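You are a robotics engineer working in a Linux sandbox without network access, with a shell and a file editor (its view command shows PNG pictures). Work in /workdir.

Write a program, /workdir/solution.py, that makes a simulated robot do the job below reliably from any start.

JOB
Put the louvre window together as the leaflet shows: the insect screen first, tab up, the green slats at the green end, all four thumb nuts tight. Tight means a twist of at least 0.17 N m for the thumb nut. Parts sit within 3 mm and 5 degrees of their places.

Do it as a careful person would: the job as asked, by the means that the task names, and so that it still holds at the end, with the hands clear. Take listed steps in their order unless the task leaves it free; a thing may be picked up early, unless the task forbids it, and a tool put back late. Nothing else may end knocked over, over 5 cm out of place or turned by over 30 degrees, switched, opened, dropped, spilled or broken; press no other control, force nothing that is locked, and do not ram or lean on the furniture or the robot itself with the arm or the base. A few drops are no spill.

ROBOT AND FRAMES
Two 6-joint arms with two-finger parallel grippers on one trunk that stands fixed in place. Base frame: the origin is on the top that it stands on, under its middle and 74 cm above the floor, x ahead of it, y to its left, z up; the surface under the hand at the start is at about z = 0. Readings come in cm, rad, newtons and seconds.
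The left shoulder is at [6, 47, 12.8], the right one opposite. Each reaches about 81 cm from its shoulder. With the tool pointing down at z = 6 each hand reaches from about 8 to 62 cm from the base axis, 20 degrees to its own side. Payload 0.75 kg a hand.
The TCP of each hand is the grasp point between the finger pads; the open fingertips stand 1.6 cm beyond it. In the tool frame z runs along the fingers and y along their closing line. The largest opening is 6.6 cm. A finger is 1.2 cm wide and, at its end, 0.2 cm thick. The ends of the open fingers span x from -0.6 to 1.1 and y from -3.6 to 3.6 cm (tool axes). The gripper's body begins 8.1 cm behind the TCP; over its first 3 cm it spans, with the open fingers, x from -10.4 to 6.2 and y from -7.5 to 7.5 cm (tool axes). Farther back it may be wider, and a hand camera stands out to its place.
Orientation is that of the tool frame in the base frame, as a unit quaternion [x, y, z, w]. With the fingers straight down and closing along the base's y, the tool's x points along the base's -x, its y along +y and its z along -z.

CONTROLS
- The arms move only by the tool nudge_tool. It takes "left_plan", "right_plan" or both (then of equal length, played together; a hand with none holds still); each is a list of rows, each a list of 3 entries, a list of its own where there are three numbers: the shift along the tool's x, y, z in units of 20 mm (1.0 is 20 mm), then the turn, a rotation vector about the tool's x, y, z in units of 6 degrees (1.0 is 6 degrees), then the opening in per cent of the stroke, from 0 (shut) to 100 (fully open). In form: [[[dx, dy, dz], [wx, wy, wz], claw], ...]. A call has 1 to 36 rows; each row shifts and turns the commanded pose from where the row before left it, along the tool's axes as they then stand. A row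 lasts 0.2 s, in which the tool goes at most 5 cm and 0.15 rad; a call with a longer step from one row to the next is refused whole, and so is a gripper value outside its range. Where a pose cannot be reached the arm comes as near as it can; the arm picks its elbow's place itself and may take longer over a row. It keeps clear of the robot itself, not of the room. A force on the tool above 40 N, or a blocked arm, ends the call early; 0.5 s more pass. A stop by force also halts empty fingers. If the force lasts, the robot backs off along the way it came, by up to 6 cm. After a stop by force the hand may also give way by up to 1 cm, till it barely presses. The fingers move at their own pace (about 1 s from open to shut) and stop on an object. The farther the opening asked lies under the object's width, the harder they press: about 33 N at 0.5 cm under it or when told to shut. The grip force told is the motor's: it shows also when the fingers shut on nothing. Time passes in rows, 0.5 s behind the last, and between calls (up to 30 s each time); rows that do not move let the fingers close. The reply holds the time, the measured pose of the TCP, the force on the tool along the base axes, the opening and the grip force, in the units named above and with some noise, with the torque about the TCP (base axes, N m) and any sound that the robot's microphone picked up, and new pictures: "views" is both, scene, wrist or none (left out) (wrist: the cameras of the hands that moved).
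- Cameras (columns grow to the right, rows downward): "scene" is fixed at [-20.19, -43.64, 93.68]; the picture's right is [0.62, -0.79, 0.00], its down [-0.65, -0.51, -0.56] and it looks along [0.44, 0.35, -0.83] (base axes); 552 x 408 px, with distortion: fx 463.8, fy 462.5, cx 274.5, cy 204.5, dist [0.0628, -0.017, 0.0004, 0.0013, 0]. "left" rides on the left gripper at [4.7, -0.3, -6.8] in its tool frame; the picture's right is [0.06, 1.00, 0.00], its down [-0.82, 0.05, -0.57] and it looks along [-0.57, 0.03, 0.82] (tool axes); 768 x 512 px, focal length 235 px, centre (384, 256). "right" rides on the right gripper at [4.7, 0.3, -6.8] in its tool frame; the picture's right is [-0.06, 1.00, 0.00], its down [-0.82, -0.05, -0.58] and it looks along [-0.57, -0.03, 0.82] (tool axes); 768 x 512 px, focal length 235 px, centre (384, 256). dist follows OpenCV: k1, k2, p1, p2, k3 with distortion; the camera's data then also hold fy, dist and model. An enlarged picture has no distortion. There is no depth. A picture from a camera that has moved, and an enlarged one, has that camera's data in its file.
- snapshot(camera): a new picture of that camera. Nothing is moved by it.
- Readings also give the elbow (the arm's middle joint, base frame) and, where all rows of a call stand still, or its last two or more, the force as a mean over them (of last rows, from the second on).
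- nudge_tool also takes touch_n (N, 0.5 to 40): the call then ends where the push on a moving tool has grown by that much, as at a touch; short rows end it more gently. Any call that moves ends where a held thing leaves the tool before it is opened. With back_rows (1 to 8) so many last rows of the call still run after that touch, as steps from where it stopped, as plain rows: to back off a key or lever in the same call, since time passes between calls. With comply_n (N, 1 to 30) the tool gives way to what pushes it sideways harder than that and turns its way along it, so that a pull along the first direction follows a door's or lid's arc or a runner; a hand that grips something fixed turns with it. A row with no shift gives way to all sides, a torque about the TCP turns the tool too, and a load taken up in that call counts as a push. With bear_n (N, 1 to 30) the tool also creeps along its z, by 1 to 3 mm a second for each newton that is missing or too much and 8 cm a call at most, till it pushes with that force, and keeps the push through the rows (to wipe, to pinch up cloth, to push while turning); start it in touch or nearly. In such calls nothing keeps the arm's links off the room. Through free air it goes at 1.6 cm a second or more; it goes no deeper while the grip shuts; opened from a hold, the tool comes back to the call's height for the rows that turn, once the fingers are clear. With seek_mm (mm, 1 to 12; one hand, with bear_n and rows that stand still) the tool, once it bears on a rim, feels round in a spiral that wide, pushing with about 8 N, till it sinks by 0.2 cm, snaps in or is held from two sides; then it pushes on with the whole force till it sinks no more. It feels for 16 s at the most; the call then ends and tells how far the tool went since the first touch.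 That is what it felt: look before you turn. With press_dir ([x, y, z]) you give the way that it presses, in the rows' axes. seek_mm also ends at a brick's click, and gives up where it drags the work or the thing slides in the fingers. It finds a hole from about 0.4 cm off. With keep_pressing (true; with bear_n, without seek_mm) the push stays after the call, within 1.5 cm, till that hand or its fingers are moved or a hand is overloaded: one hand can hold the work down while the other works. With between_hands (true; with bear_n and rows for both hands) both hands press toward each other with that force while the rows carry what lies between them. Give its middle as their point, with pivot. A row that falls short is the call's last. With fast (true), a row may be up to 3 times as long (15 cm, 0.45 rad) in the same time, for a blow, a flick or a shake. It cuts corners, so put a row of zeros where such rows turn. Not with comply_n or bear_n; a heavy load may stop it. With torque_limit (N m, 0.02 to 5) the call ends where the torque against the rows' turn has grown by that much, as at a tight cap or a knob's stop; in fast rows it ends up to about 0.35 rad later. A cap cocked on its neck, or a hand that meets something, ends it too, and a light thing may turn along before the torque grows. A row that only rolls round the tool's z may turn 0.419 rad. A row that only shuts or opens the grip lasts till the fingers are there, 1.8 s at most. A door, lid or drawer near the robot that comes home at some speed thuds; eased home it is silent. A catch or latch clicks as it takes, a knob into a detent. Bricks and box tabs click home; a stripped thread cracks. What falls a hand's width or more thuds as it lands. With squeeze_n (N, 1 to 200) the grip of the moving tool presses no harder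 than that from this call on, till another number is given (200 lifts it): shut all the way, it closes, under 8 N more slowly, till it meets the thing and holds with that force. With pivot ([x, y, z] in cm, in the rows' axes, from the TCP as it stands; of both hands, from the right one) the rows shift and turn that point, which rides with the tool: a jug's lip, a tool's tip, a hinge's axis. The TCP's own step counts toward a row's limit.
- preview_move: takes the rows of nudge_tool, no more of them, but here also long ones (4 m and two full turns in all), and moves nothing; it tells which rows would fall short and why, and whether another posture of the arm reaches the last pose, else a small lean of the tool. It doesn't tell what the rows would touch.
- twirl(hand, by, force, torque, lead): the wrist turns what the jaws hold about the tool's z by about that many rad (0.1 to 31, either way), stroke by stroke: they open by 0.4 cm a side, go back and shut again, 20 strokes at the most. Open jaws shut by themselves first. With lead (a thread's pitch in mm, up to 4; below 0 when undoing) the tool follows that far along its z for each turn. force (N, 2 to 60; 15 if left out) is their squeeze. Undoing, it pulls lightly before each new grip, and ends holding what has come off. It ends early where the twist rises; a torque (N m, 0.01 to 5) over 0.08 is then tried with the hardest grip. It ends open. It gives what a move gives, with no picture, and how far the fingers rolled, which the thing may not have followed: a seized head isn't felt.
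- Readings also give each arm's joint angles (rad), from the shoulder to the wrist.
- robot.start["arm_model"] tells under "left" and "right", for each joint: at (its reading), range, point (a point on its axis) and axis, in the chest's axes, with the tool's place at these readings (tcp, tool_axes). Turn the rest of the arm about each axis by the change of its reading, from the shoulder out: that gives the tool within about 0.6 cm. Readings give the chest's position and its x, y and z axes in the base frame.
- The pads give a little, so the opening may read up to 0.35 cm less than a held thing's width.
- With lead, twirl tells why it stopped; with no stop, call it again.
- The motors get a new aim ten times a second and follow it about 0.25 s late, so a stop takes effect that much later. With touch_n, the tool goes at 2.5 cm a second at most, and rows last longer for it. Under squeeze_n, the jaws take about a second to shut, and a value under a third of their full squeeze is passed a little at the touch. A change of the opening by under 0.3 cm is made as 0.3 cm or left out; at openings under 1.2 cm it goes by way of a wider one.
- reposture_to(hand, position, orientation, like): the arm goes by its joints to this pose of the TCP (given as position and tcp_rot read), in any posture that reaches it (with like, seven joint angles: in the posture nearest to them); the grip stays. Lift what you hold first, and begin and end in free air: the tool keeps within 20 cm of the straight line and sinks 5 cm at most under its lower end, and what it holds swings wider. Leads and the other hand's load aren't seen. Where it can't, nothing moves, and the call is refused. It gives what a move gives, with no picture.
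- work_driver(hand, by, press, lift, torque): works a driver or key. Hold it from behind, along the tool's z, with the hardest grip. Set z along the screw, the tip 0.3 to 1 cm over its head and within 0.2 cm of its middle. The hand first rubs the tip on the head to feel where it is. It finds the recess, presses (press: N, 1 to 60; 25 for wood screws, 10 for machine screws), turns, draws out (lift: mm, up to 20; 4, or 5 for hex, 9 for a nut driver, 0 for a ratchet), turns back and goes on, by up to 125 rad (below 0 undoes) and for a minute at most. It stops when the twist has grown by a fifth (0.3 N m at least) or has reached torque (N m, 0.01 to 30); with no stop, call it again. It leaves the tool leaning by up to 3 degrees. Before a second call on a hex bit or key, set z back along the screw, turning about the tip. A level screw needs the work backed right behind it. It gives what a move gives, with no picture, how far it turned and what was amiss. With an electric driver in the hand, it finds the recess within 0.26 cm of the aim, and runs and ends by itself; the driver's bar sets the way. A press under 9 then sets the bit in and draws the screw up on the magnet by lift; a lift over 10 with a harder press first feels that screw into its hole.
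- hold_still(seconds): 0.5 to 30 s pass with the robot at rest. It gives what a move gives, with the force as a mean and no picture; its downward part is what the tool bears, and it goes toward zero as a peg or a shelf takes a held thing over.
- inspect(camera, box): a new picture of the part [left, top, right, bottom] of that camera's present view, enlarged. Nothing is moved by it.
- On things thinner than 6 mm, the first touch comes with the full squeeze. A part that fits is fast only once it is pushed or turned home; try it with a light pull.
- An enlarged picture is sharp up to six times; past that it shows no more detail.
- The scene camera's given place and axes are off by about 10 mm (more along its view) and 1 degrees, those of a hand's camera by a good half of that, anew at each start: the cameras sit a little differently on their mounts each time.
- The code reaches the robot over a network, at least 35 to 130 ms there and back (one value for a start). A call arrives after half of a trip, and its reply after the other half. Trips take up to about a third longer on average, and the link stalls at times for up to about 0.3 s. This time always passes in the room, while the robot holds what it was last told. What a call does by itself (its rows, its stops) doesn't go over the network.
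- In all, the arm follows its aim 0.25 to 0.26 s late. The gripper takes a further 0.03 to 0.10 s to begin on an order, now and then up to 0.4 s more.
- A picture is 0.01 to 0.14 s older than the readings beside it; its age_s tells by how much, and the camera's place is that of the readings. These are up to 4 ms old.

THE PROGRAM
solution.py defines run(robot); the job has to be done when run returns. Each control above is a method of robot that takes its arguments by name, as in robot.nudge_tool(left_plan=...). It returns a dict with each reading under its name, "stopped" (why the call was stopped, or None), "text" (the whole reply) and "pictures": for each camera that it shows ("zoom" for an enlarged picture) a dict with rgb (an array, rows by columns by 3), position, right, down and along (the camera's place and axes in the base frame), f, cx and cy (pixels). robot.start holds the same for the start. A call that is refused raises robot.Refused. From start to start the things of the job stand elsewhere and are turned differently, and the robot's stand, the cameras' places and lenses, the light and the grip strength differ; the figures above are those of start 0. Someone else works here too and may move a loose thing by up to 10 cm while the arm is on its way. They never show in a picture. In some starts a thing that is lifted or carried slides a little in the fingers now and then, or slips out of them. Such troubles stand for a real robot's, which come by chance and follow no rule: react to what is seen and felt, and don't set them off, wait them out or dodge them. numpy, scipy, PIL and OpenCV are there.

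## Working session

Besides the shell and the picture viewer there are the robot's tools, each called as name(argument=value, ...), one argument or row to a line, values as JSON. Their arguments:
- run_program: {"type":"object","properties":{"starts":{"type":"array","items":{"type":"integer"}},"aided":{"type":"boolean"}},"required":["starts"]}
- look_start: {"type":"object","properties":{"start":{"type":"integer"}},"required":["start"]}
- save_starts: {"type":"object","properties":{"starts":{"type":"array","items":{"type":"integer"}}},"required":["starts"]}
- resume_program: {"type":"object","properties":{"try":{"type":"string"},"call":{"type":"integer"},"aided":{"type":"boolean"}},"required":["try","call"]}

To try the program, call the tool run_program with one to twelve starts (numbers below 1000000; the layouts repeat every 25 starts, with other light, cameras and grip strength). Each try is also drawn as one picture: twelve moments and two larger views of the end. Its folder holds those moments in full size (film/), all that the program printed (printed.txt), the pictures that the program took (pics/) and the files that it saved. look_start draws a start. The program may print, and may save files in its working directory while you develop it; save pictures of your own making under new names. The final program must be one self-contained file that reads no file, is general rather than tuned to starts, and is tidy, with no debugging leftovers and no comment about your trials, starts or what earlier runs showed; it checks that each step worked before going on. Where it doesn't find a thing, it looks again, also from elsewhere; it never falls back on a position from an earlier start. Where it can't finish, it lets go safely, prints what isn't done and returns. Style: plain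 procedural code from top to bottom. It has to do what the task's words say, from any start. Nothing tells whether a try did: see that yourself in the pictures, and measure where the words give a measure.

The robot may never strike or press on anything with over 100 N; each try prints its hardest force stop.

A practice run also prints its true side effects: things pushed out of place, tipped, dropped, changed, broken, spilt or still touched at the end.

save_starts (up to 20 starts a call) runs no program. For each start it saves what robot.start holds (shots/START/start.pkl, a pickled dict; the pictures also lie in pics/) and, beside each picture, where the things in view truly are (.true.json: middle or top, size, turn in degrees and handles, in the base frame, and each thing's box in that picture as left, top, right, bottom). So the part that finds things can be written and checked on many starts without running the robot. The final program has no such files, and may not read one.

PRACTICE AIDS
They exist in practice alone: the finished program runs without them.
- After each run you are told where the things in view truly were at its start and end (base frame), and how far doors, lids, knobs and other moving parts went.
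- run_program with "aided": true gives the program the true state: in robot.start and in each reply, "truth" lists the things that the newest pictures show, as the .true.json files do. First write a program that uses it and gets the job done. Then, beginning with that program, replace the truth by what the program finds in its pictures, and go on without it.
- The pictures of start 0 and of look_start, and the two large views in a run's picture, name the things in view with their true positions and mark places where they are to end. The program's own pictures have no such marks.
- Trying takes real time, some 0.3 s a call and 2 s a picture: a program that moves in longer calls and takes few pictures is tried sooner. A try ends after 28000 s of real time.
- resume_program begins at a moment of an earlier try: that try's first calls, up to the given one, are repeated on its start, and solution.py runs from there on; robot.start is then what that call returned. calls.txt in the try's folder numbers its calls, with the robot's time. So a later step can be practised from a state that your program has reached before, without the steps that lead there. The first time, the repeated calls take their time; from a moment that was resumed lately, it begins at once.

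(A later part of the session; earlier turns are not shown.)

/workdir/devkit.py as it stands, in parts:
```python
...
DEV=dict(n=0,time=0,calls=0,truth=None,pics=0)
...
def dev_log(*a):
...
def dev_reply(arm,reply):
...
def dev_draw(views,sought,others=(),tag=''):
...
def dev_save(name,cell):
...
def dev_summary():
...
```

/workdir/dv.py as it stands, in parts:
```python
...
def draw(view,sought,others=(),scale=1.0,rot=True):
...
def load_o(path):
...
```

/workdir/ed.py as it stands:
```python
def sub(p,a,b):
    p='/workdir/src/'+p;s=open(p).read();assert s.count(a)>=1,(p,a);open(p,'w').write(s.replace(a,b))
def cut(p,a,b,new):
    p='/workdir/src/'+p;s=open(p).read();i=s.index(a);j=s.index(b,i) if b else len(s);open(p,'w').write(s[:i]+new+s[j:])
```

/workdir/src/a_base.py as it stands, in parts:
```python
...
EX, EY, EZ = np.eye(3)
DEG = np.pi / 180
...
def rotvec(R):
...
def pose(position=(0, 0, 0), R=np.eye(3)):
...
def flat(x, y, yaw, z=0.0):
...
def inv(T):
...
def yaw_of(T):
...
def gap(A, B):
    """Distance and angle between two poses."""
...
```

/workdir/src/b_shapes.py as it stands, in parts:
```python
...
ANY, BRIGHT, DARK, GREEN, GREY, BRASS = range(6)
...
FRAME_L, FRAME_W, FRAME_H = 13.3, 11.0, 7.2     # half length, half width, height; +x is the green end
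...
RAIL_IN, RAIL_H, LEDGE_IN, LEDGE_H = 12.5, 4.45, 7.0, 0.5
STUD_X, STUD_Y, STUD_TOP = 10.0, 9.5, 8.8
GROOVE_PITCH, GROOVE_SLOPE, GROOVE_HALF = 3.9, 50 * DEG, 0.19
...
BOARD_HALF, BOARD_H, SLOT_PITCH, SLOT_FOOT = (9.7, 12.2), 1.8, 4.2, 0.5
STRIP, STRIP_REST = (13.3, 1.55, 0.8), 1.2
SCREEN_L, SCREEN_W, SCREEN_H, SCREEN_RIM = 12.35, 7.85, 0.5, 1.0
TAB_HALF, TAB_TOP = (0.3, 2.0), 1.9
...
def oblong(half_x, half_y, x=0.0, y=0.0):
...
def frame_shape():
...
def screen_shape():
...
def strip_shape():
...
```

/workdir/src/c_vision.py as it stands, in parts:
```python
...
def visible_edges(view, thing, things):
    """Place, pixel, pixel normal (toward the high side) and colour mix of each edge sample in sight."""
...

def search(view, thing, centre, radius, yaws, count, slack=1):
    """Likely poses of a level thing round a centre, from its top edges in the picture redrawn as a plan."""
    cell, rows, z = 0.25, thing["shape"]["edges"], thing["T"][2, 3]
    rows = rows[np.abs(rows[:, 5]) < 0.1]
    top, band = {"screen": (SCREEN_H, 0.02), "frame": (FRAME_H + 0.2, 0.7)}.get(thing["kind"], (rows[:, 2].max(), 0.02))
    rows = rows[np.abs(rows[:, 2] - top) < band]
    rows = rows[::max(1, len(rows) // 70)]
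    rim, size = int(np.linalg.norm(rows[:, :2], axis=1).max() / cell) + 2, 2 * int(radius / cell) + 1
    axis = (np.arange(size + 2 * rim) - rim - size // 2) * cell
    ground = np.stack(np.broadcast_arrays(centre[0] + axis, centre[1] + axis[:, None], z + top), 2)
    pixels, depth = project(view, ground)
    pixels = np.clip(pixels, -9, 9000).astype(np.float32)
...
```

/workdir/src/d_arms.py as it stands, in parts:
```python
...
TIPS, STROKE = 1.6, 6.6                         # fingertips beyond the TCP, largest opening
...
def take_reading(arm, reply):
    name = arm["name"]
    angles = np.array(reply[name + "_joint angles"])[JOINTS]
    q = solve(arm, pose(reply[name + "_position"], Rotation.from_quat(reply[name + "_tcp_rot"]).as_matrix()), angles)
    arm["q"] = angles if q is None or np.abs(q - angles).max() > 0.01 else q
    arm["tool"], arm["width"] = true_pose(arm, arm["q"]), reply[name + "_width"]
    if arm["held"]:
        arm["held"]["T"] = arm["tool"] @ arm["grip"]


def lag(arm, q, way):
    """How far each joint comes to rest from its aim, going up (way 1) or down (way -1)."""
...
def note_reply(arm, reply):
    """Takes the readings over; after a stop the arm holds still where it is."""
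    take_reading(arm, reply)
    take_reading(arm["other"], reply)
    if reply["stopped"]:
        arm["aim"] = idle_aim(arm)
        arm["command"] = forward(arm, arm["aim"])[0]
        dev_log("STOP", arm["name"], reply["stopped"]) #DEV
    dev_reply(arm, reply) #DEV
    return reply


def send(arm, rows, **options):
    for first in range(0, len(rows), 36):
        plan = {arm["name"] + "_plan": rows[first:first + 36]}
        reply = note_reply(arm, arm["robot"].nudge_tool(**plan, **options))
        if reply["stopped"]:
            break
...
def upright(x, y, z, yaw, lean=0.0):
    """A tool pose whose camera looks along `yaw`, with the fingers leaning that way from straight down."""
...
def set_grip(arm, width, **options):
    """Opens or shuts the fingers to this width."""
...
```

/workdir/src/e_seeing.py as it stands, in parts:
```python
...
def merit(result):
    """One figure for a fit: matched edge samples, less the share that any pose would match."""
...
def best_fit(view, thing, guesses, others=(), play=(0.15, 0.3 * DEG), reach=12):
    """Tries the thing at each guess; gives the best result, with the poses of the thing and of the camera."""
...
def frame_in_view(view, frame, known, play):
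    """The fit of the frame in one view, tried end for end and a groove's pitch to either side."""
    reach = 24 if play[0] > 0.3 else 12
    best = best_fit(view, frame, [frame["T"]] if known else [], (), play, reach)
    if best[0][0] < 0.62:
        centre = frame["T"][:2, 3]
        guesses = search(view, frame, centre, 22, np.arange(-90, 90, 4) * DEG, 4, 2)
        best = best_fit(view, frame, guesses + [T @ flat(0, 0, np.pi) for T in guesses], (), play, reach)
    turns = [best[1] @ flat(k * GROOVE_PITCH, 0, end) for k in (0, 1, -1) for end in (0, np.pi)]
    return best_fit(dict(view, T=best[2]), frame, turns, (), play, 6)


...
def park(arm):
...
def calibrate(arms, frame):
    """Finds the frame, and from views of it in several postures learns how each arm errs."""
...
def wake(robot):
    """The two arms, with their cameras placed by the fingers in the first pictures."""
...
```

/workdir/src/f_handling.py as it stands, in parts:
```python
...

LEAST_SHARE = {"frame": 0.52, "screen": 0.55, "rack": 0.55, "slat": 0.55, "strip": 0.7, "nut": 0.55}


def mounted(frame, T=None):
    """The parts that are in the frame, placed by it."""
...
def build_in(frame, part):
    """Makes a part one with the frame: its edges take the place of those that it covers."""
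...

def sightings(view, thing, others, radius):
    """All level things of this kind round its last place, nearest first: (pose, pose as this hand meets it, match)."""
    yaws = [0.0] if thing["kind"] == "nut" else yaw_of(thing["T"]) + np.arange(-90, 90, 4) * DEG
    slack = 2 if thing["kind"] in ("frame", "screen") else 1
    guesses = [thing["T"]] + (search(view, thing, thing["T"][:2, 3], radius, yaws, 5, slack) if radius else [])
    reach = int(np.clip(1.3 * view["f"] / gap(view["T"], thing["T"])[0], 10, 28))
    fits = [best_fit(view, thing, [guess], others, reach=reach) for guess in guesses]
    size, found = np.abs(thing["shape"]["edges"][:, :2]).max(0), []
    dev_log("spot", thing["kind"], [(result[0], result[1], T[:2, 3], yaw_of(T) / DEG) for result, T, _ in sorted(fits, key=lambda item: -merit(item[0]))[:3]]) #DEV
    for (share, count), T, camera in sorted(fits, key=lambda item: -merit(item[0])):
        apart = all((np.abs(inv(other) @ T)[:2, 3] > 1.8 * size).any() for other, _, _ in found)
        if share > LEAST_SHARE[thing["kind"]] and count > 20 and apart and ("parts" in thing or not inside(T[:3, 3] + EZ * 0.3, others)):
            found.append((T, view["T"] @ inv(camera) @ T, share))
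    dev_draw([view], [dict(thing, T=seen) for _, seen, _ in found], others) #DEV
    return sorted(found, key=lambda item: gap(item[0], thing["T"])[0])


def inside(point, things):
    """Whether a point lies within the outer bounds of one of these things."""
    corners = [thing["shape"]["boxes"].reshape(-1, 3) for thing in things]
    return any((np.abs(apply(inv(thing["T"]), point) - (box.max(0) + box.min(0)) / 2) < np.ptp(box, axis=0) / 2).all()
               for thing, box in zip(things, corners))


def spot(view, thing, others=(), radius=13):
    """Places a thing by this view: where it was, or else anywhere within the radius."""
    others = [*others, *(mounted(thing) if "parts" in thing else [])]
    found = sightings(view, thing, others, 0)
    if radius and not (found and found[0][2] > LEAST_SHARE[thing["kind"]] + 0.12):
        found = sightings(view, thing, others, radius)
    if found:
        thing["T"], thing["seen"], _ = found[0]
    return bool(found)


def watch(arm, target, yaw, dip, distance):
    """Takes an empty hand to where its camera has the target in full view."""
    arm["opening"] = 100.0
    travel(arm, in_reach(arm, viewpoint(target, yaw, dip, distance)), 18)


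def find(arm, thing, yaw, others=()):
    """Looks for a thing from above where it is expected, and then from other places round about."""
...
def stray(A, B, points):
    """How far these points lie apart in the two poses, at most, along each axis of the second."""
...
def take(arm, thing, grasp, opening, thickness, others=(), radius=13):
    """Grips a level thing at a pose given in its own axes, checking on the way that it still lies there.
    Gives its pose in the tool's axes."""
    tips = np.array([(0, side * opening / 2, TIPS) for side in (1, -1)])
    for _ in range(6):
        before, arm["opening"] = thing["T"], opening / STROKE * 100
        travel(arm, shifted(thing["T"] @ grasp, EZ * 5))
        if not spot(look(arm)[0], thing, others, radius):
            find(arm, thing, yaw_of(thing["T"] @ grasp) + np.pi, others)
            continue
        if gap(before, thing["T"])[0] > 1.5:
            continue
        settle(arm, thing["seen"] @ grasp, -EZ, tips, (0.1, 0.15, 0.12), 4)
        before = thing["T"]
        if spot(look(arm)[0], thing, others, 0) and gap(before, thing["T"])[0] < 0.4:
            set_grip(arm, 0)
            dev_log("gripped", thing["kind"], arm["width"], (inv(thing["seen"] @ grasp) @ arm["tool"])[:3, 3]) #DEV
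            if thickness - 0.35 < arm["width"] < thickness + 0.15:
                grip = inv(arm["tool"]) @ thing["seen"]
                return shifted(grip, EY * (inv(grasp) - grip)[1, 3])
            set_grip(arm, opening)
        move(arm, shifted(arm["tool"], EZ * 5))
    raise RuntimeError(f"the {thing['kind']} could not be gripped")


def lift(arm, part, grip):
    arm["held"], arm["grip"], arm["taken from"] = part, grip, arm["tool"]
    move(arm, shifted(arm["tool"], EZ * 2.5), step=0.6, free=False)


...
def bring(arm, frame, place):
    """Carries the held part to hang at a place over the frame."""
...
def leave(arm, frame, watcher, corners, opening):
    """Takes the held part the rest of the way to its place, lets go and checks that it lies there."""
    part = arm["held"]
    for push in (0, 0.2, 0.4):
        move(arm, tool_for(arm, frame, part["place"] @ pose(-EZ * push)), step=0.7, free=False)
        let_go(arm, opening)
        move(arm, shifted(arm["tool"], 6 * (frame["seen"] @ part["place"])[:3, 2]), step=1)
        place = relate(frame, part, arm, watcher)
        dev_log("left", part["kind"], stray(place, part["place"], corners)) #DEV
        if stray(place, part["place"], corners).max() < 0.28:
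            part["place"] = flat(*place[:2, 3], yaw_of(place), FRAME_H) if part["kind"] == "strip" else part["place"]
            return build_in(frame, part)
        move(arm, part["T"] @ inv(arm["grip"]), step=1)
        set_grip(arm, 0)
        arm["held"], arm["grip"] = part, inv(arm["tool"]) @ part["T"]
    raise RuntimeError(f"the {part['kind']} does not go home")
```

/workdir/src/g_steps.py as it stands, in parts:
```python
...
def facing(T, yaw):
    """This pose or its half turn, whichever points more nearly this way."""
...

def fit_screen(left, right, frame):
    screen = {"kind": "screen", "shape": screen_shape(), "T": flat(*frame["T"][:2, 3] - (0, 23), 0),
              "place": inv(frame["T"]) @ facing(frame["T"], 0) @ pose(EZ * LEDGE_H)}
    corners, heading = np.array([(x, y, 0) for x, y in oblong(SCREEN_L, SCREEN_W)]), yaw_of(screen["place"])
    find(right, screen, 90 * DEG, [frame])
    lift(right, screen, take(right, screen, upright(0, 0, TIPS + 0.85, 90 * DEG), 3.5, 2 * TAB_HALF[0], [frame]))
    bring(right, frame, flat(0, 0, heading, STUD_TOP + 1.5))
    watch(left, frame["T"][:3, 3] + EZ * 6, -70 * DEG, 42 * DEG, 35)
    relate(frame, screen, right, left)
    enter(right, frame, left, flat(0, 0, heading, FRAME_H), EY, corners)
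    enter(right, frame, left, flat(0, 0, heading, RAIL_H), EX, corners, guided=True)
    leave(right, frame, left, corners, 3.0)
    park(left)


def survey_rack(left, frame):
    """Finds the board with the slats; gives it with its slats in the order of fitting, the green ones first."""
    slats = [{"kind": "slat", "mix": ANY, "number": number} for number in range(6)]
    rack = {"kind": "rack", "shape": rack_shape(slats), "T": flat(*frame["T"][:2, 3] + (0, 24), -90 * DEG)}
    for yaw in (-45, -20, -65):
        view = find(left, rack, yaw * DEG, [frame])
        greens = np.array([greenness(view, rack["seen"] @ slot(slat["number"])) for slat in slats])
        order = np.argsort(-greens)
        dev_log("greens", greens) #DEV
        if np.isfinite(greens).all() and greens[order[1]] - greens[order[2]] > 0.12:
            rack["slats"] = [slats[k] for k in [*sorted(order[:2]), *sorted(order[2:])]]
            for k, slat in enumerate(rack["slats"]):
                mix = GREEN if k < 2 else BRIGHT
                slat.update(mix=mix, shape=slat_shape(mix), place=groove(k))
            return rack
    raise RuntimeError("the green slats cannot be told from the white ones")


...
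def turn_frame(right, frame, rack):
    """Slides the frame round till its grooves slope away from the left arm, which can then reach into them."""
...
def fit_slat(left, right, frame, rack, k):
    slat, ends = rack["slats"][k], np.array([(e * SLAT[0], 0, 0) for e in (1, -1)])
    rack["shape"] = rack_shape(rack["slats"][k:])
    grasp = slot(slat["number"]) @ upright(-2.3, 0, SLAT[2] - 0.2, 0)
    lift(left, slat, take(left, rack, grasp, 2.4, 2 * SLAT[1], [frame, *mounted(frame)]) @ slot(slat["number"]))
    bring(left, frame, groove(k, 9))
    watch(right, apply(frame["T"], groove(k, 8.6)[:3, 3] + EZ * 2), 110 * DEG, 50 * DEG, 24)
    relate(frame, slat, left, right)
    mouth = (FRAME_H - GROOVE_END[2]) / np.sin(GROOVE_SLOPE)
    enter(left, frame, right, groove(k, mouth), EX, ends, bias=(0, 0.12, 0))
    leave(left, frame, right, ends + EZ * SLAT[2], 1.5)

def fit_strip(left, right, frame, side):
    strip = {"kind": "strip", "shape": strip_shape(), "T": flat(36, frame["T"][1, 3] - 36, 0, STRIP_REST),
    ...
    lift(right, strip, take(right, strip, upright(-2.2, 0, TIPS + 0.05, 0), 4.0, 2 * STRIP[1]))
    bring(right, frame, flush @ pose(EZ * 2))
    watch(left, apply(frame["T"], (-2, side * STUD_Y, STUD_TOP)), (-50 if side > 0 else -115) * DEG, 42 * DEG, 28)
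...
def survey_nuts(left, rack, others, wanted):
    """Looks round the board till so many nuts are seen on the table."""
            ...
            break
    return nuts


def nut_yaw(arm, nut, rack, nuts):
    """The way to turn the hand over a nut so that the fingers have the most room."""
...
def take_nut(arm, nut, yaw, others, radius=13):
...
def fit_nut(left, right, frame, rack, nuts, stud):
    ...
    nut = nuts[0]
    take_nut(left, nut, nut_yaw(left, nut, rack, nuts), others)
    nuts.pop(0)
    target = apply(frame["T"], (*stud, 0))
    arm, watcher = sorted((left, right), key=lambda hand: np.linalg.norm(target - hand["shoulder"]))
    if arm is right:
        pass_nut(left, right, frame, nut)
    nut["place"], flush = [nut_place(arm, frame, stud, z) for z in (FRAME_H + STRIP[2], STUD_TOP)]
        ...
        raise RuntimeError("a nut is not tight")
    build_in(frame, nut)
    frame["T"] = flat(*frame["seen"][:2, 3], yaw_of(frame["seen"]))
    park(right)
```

View /workdir/runs/033_start11/film.png

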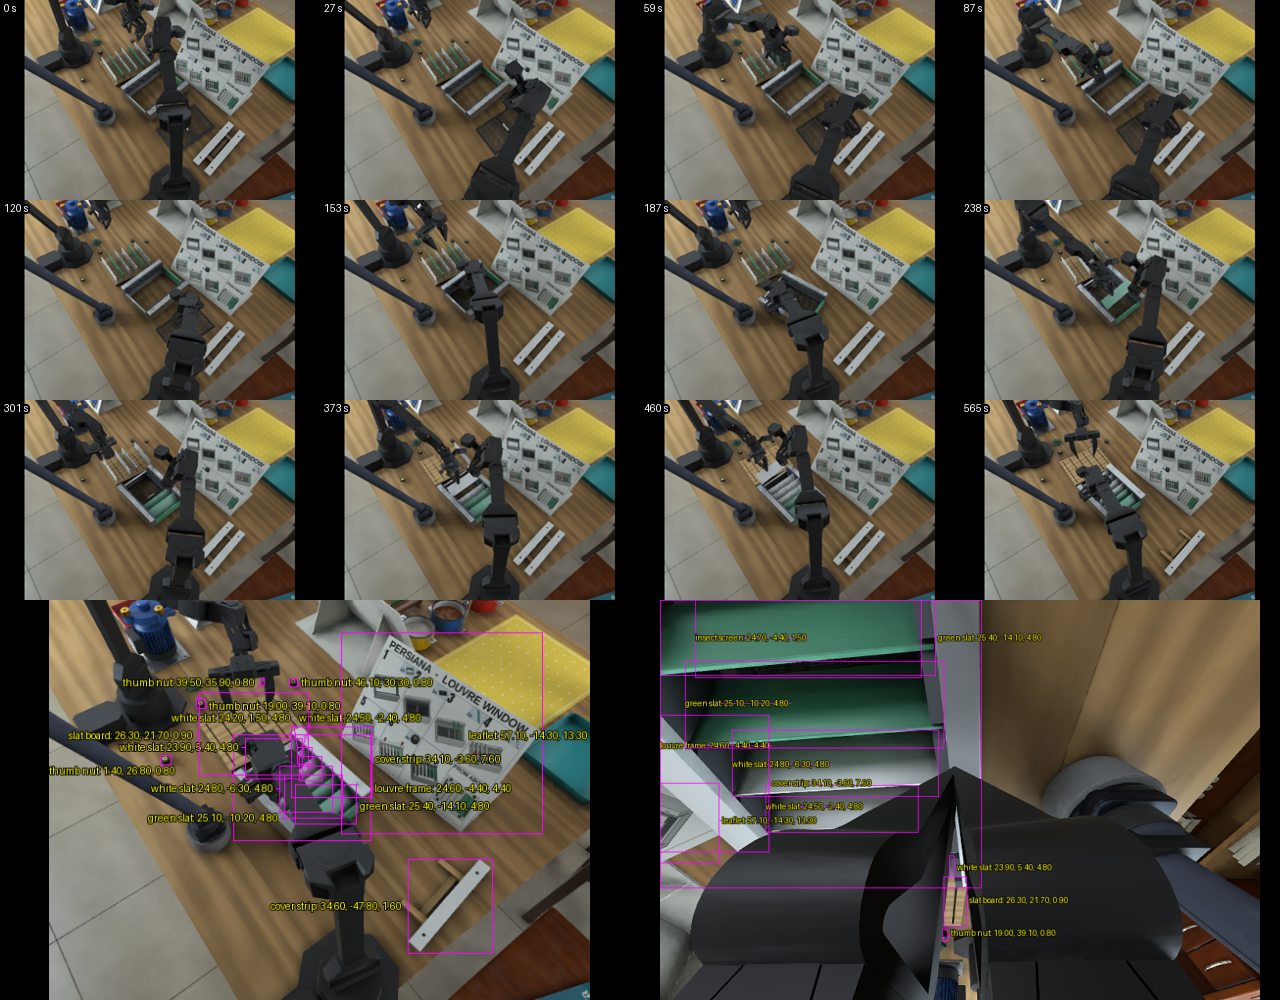

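```bash
cd /workdir && for k in screen rack strip; do echo == $k; for r in runs/032_start* runs/033_start*; do echo -n "$(basename $r): "; grep "spot $k" $r/log.txt | head -4 | sed -E 's/.*spot [a-z]+ //; s/\[[^]]*\]//g; s/  [-0-9.]+\)/)/g' | tr '\n' ' '; echo; done; done | cut -c1-200; ls runs/033_start10/o | head -30 | tr '\n' ' '
```

```text
== screen
032_start1: ((0.72 211) (0.71 211) (0.71 211)) ((0.82 94) (0.82 94) (0.66 107)) ((0.91 118) (0.91 118) (0.77 124)) ((0.87 96)) 
032_start2: ((0.74 199) (0.74 199) (0.71 198)) ((0.81 168) (0.81 168) (0.81 168)) ((0.82 115)) 
032_start3: ((0.82 57) (0.57 207) (0.57 207)) ((0.60 96) (0.60 96) (0.57 97)) ((0.71 84)) 
032_start4: ((0.70 200) (0.69 199) (0.69 199)) ((0.81 147) (0.65 175) (0.64 175)) ((0.71 109)) 
033_start10: ((0.24 199)) ((0.95 56) (0.90 52) (0.53 205)) ((0.18 167)) ((0.73 72) (0.67 94) (0.65 73)) 
033_start11: ((0.64 203)) ((0.75 205) (0.75 205) (0.74 189)) ((0.88 127)) ((0.83 105)) 
033_start12: ((0.76 199)) ((0.82 181)) ((0.80 134)) 
033_start13: ((0.32 178)) ((0.67 200) (0.66 200) (0.52 203)) ((0.76 111)) ((0.79 90)) 
033_start14: ((0.37 194)) ((0.71 195) (0.71 195) (0.71 195)) ((0.75 113)) ((0.77 100)) 
033_start5: ((0.71 199)) ((0.81 154)) ((0.85 112)) 
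033_start6: ((0.16 195)) ((0.73 205) (0.73 205) (0.72 206)) ((0.84 121)) ((0.81 89)) 
033_start7: ((0.58 178)) ((0.86 60) (0.81 57) (0.58 178)) ((0.71 155)) ((0.73 111)) 
033_start8: ((0.43 181)) ((0.68 178) (0.68 178) (0.67 178)) ((0.83 139)) ((0.81 109)) 
033_start9: ((0.39 201)) ((0.74 199) (0.73 199) (0.71 199)) ((0.82 150)) ((0.78 112)) 
== rack
032_start1: ((0.75 380) (0.75 380) (0.75 380)) ((0.74 209) (0.74 209) (0.70 188)) ((0.60 118)) ((0.73 189) (0.73 189) (0.71 161)) 
032_start2: ((0.78 410) (0.78 410) (0.71 408)) ((0.76 277) (0.76 277) (0.76 277)) ((0.72 182)) ((0.73 240) (0.73 240) (0.61 250)) 
032_start3: ((0.74 385) (0.74 385) (0.67 360)) ((0.72 238) (0.72 238) (0.63 195)) ((0.52 147)) ((0.67 238) (0.67 238) (0.57 209)) 
032_start4: ((0.81 402) (0.81 402) (0.73 390)) ((0.73 258) (0.73 258) (0.62 241)) ((0.51 157)) ((0.77 257) (0.77 257) (0.65 261)) 
033_start10: ((0.90 339)) 
033_start11: ((0.22 332)) ((0.90 329) (0.80 297) (0.75 326)) ((0.85 212)) ((0.85 96)) 
033_start12: ((0.91 351)) ((0.87 258)) ((0.83 154)) ((0.89 227)) 
033_start13: ((0.40 335)) ((0.86 335) (0.86 335) (0.86 335)) ((0.86 241)) ((0.85 184)) 
033_start14: ((0.26 333)) ((0.90 326) (0.90 326) (0.80 291)) 
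033_start5: ((0.30 331)) ((0.89 322) (0.81 275) (0.73 328)) ((0.86 219)) ((0.89 136)) 
033_start6: ((0.53 332)) ((0.85 355) (0.85 355) (0.71 344)) ((0.80 254)) ((0.80 151)) 
033_start7: ((0.73 341)) ((0.71 249)) ((0.72 177)) ((0.70 235)) 
033_start8: ((0.30 348)) ((0.85 286) (0.85 286) (0.75 257)) ((0.84 238)) ((0.79 118)) 
033_start9: ((0.90 352)) ((0.89 238)) ((0.83 140)) ((0.86 216)) 
== strip
032_start1: ((0.95 172) (0.93 148) (0.79 145)) ((0.95 126) (0.95 126) (0.95 126)) ((0.93 121)) ((0.94 147) (0.78 146) (0.83 121)) 
032_start2: 
032_start3: 
032_start4: 
033_start10: 
033_start11: ((0.72 170)) ((0.96 172) (0.93 142) (0.82 134)) ((0.96 131)) ((0.97 122)) 
033_start12: ((0.90 172)) ((0.92 147)) ((0.96 128)) ((0.05 165)) 
033_start13: 
033_start14: 
033_start5: 
033_start6: 
033_start7: 
033_start8: 
033_start9: 
0007_1.jpg 0007_1.pkl 0010_2.jpg 0010_2.pkl 0013_3.jpg 0013_3.pkl 0016_4.jpg 0016_4.pkl 0019_5.jpg 0019_5.pkl 0022_6.jpg 0022_6.pkl 0027_7.jpg 0027_7.pkl 0030_8.jpg 0030_8.pkl 0033_9.jpg 0033_9.pkl 0036_0.jpg 0036_0.pkl 0039_1.jpg 0039_1.pkl 0042_2.jpg 0042_2.pkl 0045_3.jpg 0045_3.pkl 0050_4.jpg 0050_4.pkl 0050_5.jpg 0050_5.pkl 
```

```bash
cd /workdir && for r in 033_start10 032_start3 033_start7 033_start11; do grep -n "spot screen" runs/$r/log.txt | head -2 | cut -c1-160; done; cat > t1.py <<'E'
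from dv import *
ims=[]
for r in ['033_start10','032_start3','033_start7','033_start11']:
    L=[l for l in open(f'runs/{r}/log.txt') if 'spot screen' in l][0]
    f=sorted(glob.glob(f'runs/{r}/o/{int(L.split()[0]):04d}_*.pkl'))[0]
    v,s,o,tr=load_o(f)
    im=draw(v[0],[],[])
    ims.append(im[120:470,120:650])
cv2.imwrite('v/a.png',np.vstack([np.hstack(ims[:2]),np.hstack(ims[2:])]))
E
python3 t1.py
```

```text
21:  50  116.6 spot screen ((0.24 199 [31.46 -30.88] 5.35))
22:  50  116.6 spot screen ((0.95 56 [34.85 -52.77] 2.14) (0.90 52 [31.86 -52.88] 2.18) (0.53 205 [36.00 -30.49] 5.49))
21:  50  117.2 spot screen ((0.82 57 [32.92 -52.35] -7.32) (0.57 207 [35.67 -31.07] -6.69) (0.57 207 [35.66 -31.10] -6.59))
22:  53  122.1 spot screen ((0.60 96 [35.61 -31.11] -6.40) (0.60 96 [35.61 -31.13] -6.44) (0.57 97 [35.50 -32.06] -6.51))
21:  50  116.0 spot screen ((0.58 178 [37.02 -26.54] -4.10))
22:  50  116.0 spot screen ((0.86 60 [38.78 -49.36] 4.43) (0.81 57 [35.67 -49.58] 4.40) (0.58 178 [37.02 -26.54] -4.10))
22:  50  115.3 spot screen ((0.64 203 [28.60 -26.36] -0.72))
23:  50  115.3 spot screen ((0.75 205 [28.55 -27.54] -0.67) (0.75 205 [28.56 -27.56] -0.76) (0.74 189 [28.57 -27.56] -0.87))
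```

View /workdir/v/a.png

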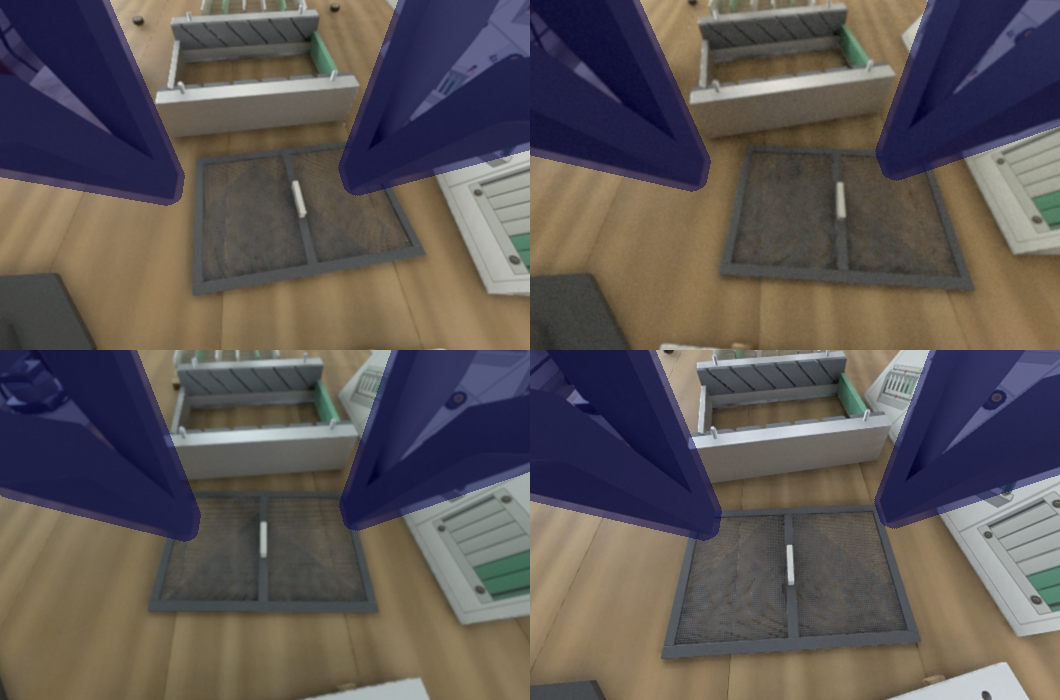

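```bash
cd /workdir && cp -r src src_bak1 && cat > e1.py <<'E'
from ed import *
# sightings / spot / find
cut('f_handling.py','def sightings(','def inside(','''def sightings(view, thing, others, radius):
    """All level things of this kind round its last place, nearest first: (pose, pose as this hand meets it, match)."""
    kind, reach = thing["kind"], int(np.clip(1.3 * view["f"] / gap(view["T"], thing["T"])[0], 10, 28))
    yaws = [0.0] if kind == "nut" else yaw_of(thing["T"]) + np.arange(-90, 90, 4) * DEG
    guesses = search(view, thing, radius, yaws, 5) if radius else []
    fits = [best_fit(view, thing, [guess], others, reach=reach) for guess in [thing["T"], *guesses]]
    if radius and kind in REPEATS:
        best = max(fits, key=lambda item: merit(item[0]))[1]
        fits += [best_fit(view, thing, [best @ pose(k * REPEATS[kind])], others) for k in (-2, -1, 1, 2)]
    least = max(20, 0.55 * len(visible_edges(view, thing, [thing, *others])[0]))
    size, found = np.abs(thing["shape"]["edges"][:, :2]).max(0), []
    dev_log("spot", thing["kind"], least, [(result[0], result[1], T[:2, 3], yaw_of(T) / DEG) for result, T, _ in sorted(fits, key=lambda item: -merit(item[0]))[:3]]) #DEV
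    for (share, count), T, camera in sorted(fits, key=lambda item: -merit(item[0])):
        apart = all((np.abs(inv(other) @ T)[:2, 3] > 1.8 * size).any() for other, _, _ in found)
        free = kind == "frame" or not inside(T[:3, 3] + EZ * 0.3, others)
        if share > LEAST_SHARE[kind] and count > least and apart and free:
            found.append((T, view["T"] @ inv(camera) @ T, share))
    dev_draw([view], [dict(thing, T=seen) for _, seen, _ in found], others) #DEV
    return sorted(found, key=lambda item: gap(item[0], thing["T"])[0])


''')
cut('f_handling.py','def spot(','def watch(','''def spot(view, thing, others, radius):
    """Places a thing by this view: at the nearest of its good matches within the radius."""
    found = sightings(view, thing, [*others, *(mounted(thing) if "parts" in thing else [])], radius)
    good = [item for item in found if item[2] > max(share for _, _, share in found) - 0.2]
    if good:
        thing["T"], thing["seen"], _ = good[0]
    return bool(good)


''')
sub('f_handling.py','''"screen": 0.55, "rack": 0.55, "slat": 0.55, "strip": 0.7, "nut": 0.55}
''','''"screen": 0.47, "rack": 0.55, "slat": 0.55, "strip": 0.7, "nut": 0.55}
REPEATS = {"frame": GROOVE_PITCH * EX, "rack": SLOT_PITCH * EY, "strip": 2 * EX}      # shifts that look much alike
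''')
sub('c_vision.py','''def search(view, thing, centre, radius, yaws, count, slack=1):
    """Likely poses of a level thing round a centre, from its top edges in the picture redrawn as a plan."""
    cell, rows, z = 0.25, thing["shape"]["edges"], thing["T"][2, 3]
''','''def search(view, thing, radius, yaws, count):
    """Likely poses of a level thing round its last place, from its top edges in the picture redrawn as a plan."""
    cell, rows, centre, z = 0.25, thing["shape"]["edges"], thing["T"][:2, 3], thing["T"][2, 3]
    slack = 2 if thing["kind"] in ("frame", "screen") else 1
''')
sub('e_seeing.py','''        centre = frame["T"][:2, 3]
        guesses = search(view, frame, centre, 22, np.arange(-90, 90, 4) * DEG, 4, 2)
''','''        guesses = search(view, frame, 22, np.arange(-90, 90, 4) * DEG, 4)
''')
sub('f_handling.py','''        if gap(before, thing["T"])[0] > 1.5:
''','''        if gap(before, thing["T"])[0] > 1.5:
            dev_log("NOTE moved", thing["kind"], before[:2, 3], thing["T"][:2, 3]) #DEV
''')
sub('f_handling.py','''            find(arm, thing, yaw_of(thing["T"] @ grasp) + np.pi, others)
''','''            find(arm, thing, yaw_of(thing["T"] @ grasp) + np.pi, others)
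            dev_log("NOTE refound", thing["kind"], before[:2, 3], thing["T"][:2, 3]) #DEV
''')
sub('f_handling.py','''        if stray(place, part["place"], corners).max() < 0.28:''','''        if (stray(place, part["place"], corners) < (0.8, 0.8, 0.35)).all():''')
sub('g_steps.py','mix = GREEN if k < 2 else BRIGHT','mix = GREEN if k < 2 else ANY')
E
python3 e1.py
for k in slat strip screen nut; do echo $k; cat runs/033_start*/log.txt runs/032_start*/log.txt | grep "relate $k" | python3 -c "
import sys,re,numpy as np
a=np.array([[float(x) for x in re.search(r'\(\((\S+) (\d+)\) \((\S+) (\d+)\)',l).groups()] for l in sys.stdin])
print(len(a),np.percentile(a,[0,5,25,50,100],axis=0).T.round(2).tolist())"; done; grep -h " left \(slat\|screen\|strip\)" runs/033_start{8,11,12,7}/log.txt | cut -c12-80 | tr '\n' ';'
```

```text
slat
258 [[0.56, 0.6, 0.63, 0.65, 0.79], [464.0, 547.0, 625.0, 694.5, 849.0], [0.39, 0.53, 0.62, 0.67, 0.98], [108.0, 117.0, 150.25, 161.0, 174.0]]
strip
19 [[0.6, 0.61, 0.63, 0.69, 0.74], [473.0, 499.1, 565.5, 610.0, 766.0], [0.38, 0.38, 0.76, 0.88, 0.92], [185.0, 185.0, 202.0, 215.0, 314.0]]
screen
102 [[0.54, 0.56, 0.64, 0.67, 0.8], [241.0, 263.0, 335.0, 386.0, 686.0], [0.13, 0.43, 0.6, 0.66, 0.78], [78.0, 108.1, 125.75, 146.0, 330.0]]
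nut
32 [[0.62, 0.64, 0.67, 0.7, 0.81], [346.0, 384.9, 438.0, 483.0, 589.0], [0.67, 0.67, 0.72, 0.76, 0.85], [48.0, 48.0, 53.0, 56.0, 88.0]]
 left screen [0.09 0.12 0.19]; left slat [0.13 0.08 0.03]; left slat [0.05 0.07 0.04]; left slat [0.06 0.06 0.03]; left slat [0.04 0.05 0.02]; left slat [0.00 0.09 0.04]; left slat [0.37 0.06 0.25]; left slat [0.37 0.07 0.28]; left slat [0.34 0.06 0.28]; left screen [0.06 0.07 0.15]; left slat [0.01 0.10 0.07]; left slat [0.02 0.07 0.03]; left slat [0.05 0.08 0.04]; left slat [0.02 0.05 0.02]; left slat [0.04 0.08 0.02]; left slat [0.05 0.09 0.18]; left strip [0.06 0.13 0.03]; left screen [0.07 0.09 0.22]; left slat [0.07 0.09 0.03]; left slat [0.08 0.07 0.04]; left slat [0.06 0.05 0.03]; left slat [0.03 0.06 0.03]; left slat [0.04 0.10 0.04]; left slat [0.07 0.05 0.13]; left strip [0.03 0.03 0.07]; left strip [0.04 0.05 0.12]; left screen [0.02 0.04 0.16]; left slat [0.07 0.07 0.04]; left slat [0.06 0.06 0.05]; left slat [0.08 0.04 0.02]; left slat [0.04 0.03 0.02];
```

```bash
cd /workdir && cat > e2.py <<'E'
from ed import *
sub('d_arms.py','''    dev_reply(arm, reply) #DEV
    return reply
''','''    dev_reply(arm, reply) #DEV
    for hand in (arm, arm["other"]):
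        if hand["held"] and hand["width"] < 0.4 * hand["held width"]:
            part, hand["held"] = hand["held"], None
            part["fallen"] = True
            dev_log("NOTE lost", part["kind"], hand["tool"][:3, 3], "from", hand["taken from"][:3, 3]) #DEV
            raise RuntimeError(f"the {part['kind']} slipped out of the fingers")
    return reply
''')
sub('f_handling.py','''    arm["held"], arm["grip"], arm["taken from"] = part, grip, arm["tool"]
''','''    arm.update({"held": part, "grip": grip, "taken from": arm["tool"], "held width": arm["width"]})
''')
sub('f_handling.py','''    if arm["held"]:
        arm["grip"] = inv(arm["tool"]) @ part["T"]
''','''    if arm["held"]:
        slid = inv(arm["grip"]) @ inv(arm["tool"]) @ part["T"] #DEV
        if gap(arm["grip"], inv(arm["tool"]) @ part["T"])[0] > 0.6 or (part["kind"] != "nut" and gap(arm["grip"], inv(arm["tool"]) @ part["T"])[1] > 5 * DEG): dev_log("NOTE slid", part["kind"], slid[:3, 3], rotvec(slid[:3, :3]) / DEG) #DEV
        arm["grip"] = inv(arm["tool"]) @ part["T"]
''')
cut('g_steps.py','def fit_screen(','    bring(right, frame, flat(0, 0, heading','''def laid(part, z):
    """Takes a part that was lost to lie level at this height, under where it was last held."""
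    part["T"] = flat(*part["T"][:2, 3], yaw_of(part["T"]), z)


def fit_screen(left, right, frame, screen):
    screen["place"] = inv(frame["T"]) @ facing(frame["T"], 0) @ pose(EZ * LEDGE_H)
    corners, heading = np.array([(x, y, 0) for x, y in oblong(SCREEN_L, SCREEN_W)]), yaw_of(screen["place"])
    if not right["held"]:
        laid(screen, 0)
        find(right, screen, 90 * DEG, [frame])
        lift(right, screen, take(right, screen, upright(0, 0, TIPS + 0.85, 90 * DEG), 3.5, 2 * TAB_HALF[0], [frame]))
''')
sub('g_steps.py','''    lift(left, slat, take(left, rack, grasp''','''    if not left["held"]:
        lift(left, slat, take(left, rack, grasp''')
cut('g_steps.py','def fit_strip(','    bring(right, frame, flush @ pose(EZ * 2))','''def fit_strip(left, right, frame, strip, side):
    strip["place"], flush = [flat(0, side * STUD_Y, np.pi, z) for z in (FRAME_H, STUD_TOP)]
    holes = np.array([(e * STUD_X, 0, 0) for e in (1, -1)])
    if not right["held"]:
        laid(strip, STRIP_REST)
        find(right, strip, 45 * DEG, [frame, *mounted(frame)])
        strip["T"] = facing(strip["T"], 0)
        lift(right, strip, take(right, strip, upright(-2.2, 0, TIPS + 0.05, 0), 4.0, 2 * STRIP[1]))
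''')
sub('g_steps.py','''    take_nut(left, nut, nut_yaw(left, nut, rack, nuts), others)
    nuts.pop(0)
''','''    if not left["held"] and not right["held"]:
        laid(nut, 0)
        take_nut(left, nut, nut_yaw(left, nut, rack, nuts), others)
''')
sub('g_steps.py','''    if arm is right:
''','''    if arm is right and left["held"]:
''')
sub('g_steps.py','''    build_in(frame, nut)
''','''    build_in(frame, nuts.pop(0))
''')
open('/workdir/src/h_run.py','w').write('''

def regroup(arms, frame):
    """Takes both hands out of the way and looks where the frame is."""
    for arm in arms:
        if not arm["held"]:
            set_grip(arm, min(arm["width"] + 1.5, STROKE))
        park(arm)
    looker = arms[0] if arms[1]["held"] else arms[1]
    find(looker, frame, -looker["side"] * 80 * DEG)
    park(looker)


def persist(step, left, right, frame, *things):
    """Does a step, and begins it anew where it goes wrong."""
    for tries in range(4):
        try:
            if tries:
                regroup((left, right), frame)
            return step(left, right, frame, *things)
        except RuntimeError as trouble:
            last = trouble
            dev_log("NOTE retry", trouble) #DEV
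    raise last


def run(robot):
    left, right = arms = wake(robot)
    frame = {"kind": "frame", "shape": frame_shape(), "T": flat(31, -5, 0), "parts": []}
    cell = {"arms": arms, "frame": frame} #DEV
    try:
        calibrate(arms, frame)
        dev_save("cal", cell) #DEV
        rack = survey_rack(left, frame)
        cell["rack"] = rack #DEV
        park(left)
        screen = {"kind": "screen", "shape": screen_shape(), "T": flat(*frame["T"][:2, 3] - (0, 23), 0)}
        persist(fit_screen, left, right, frame, screen)
        dev_save("screen", cell) #DEV
        turn_frame(right, frame, rack)
        park(right)
        for k in range(6):
            dev_save(f"slat{k}", cell) #DEV
            persist(fit_slat, left, right, frame, rack, k)
        park(left)
        for side in (1, -1):
            dev_save(f"strip{side}", cell) #DEV
            strip = {"kind": "strip", "shape": strip_shape(), "T": flat(36, frame["T"][1, 3] - 36, 0, STRIP_REST)}
            persist(fit_strip, left, right, frame, strip, side)
        park(right)
        dev_save("strips", cell) #DEV
        nuts = survey_nuts(left, rack, [frame, *mounted(frame)], 4)
        cell["nuts"] = nuts #DEV
        for stud in ((-STUD_X, STUD_Y), (STUD_X, -STUD_Y), (STUD_X, STUD_Y), (-STUD_X, -STUD_Y)):
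            dev_save(f"nut{4 - len(nuts)}", cell) #DEV
            persist(fit_nut, left, right, frame, rack, nuts, stud)
        park(left)
        print("The louvre window is together.")
    except (RuntimeError, robot.Refused) as trouble:
        print("Not finished:", trouble)
        dev_log("FAILED", trouble) #DEV
    dev_summary() #DEV
''')
sub('g_steps.py','''            break
    return nuts
''','''            return nuts
    raise RuntimeError("a thumb nut was not found")
''')
E
python3 e2.py && python3 build.py && sed -i "s/l\[:130\]/l[:100]/" devkit.py && python3 build.py
```

```text
(no output)
```

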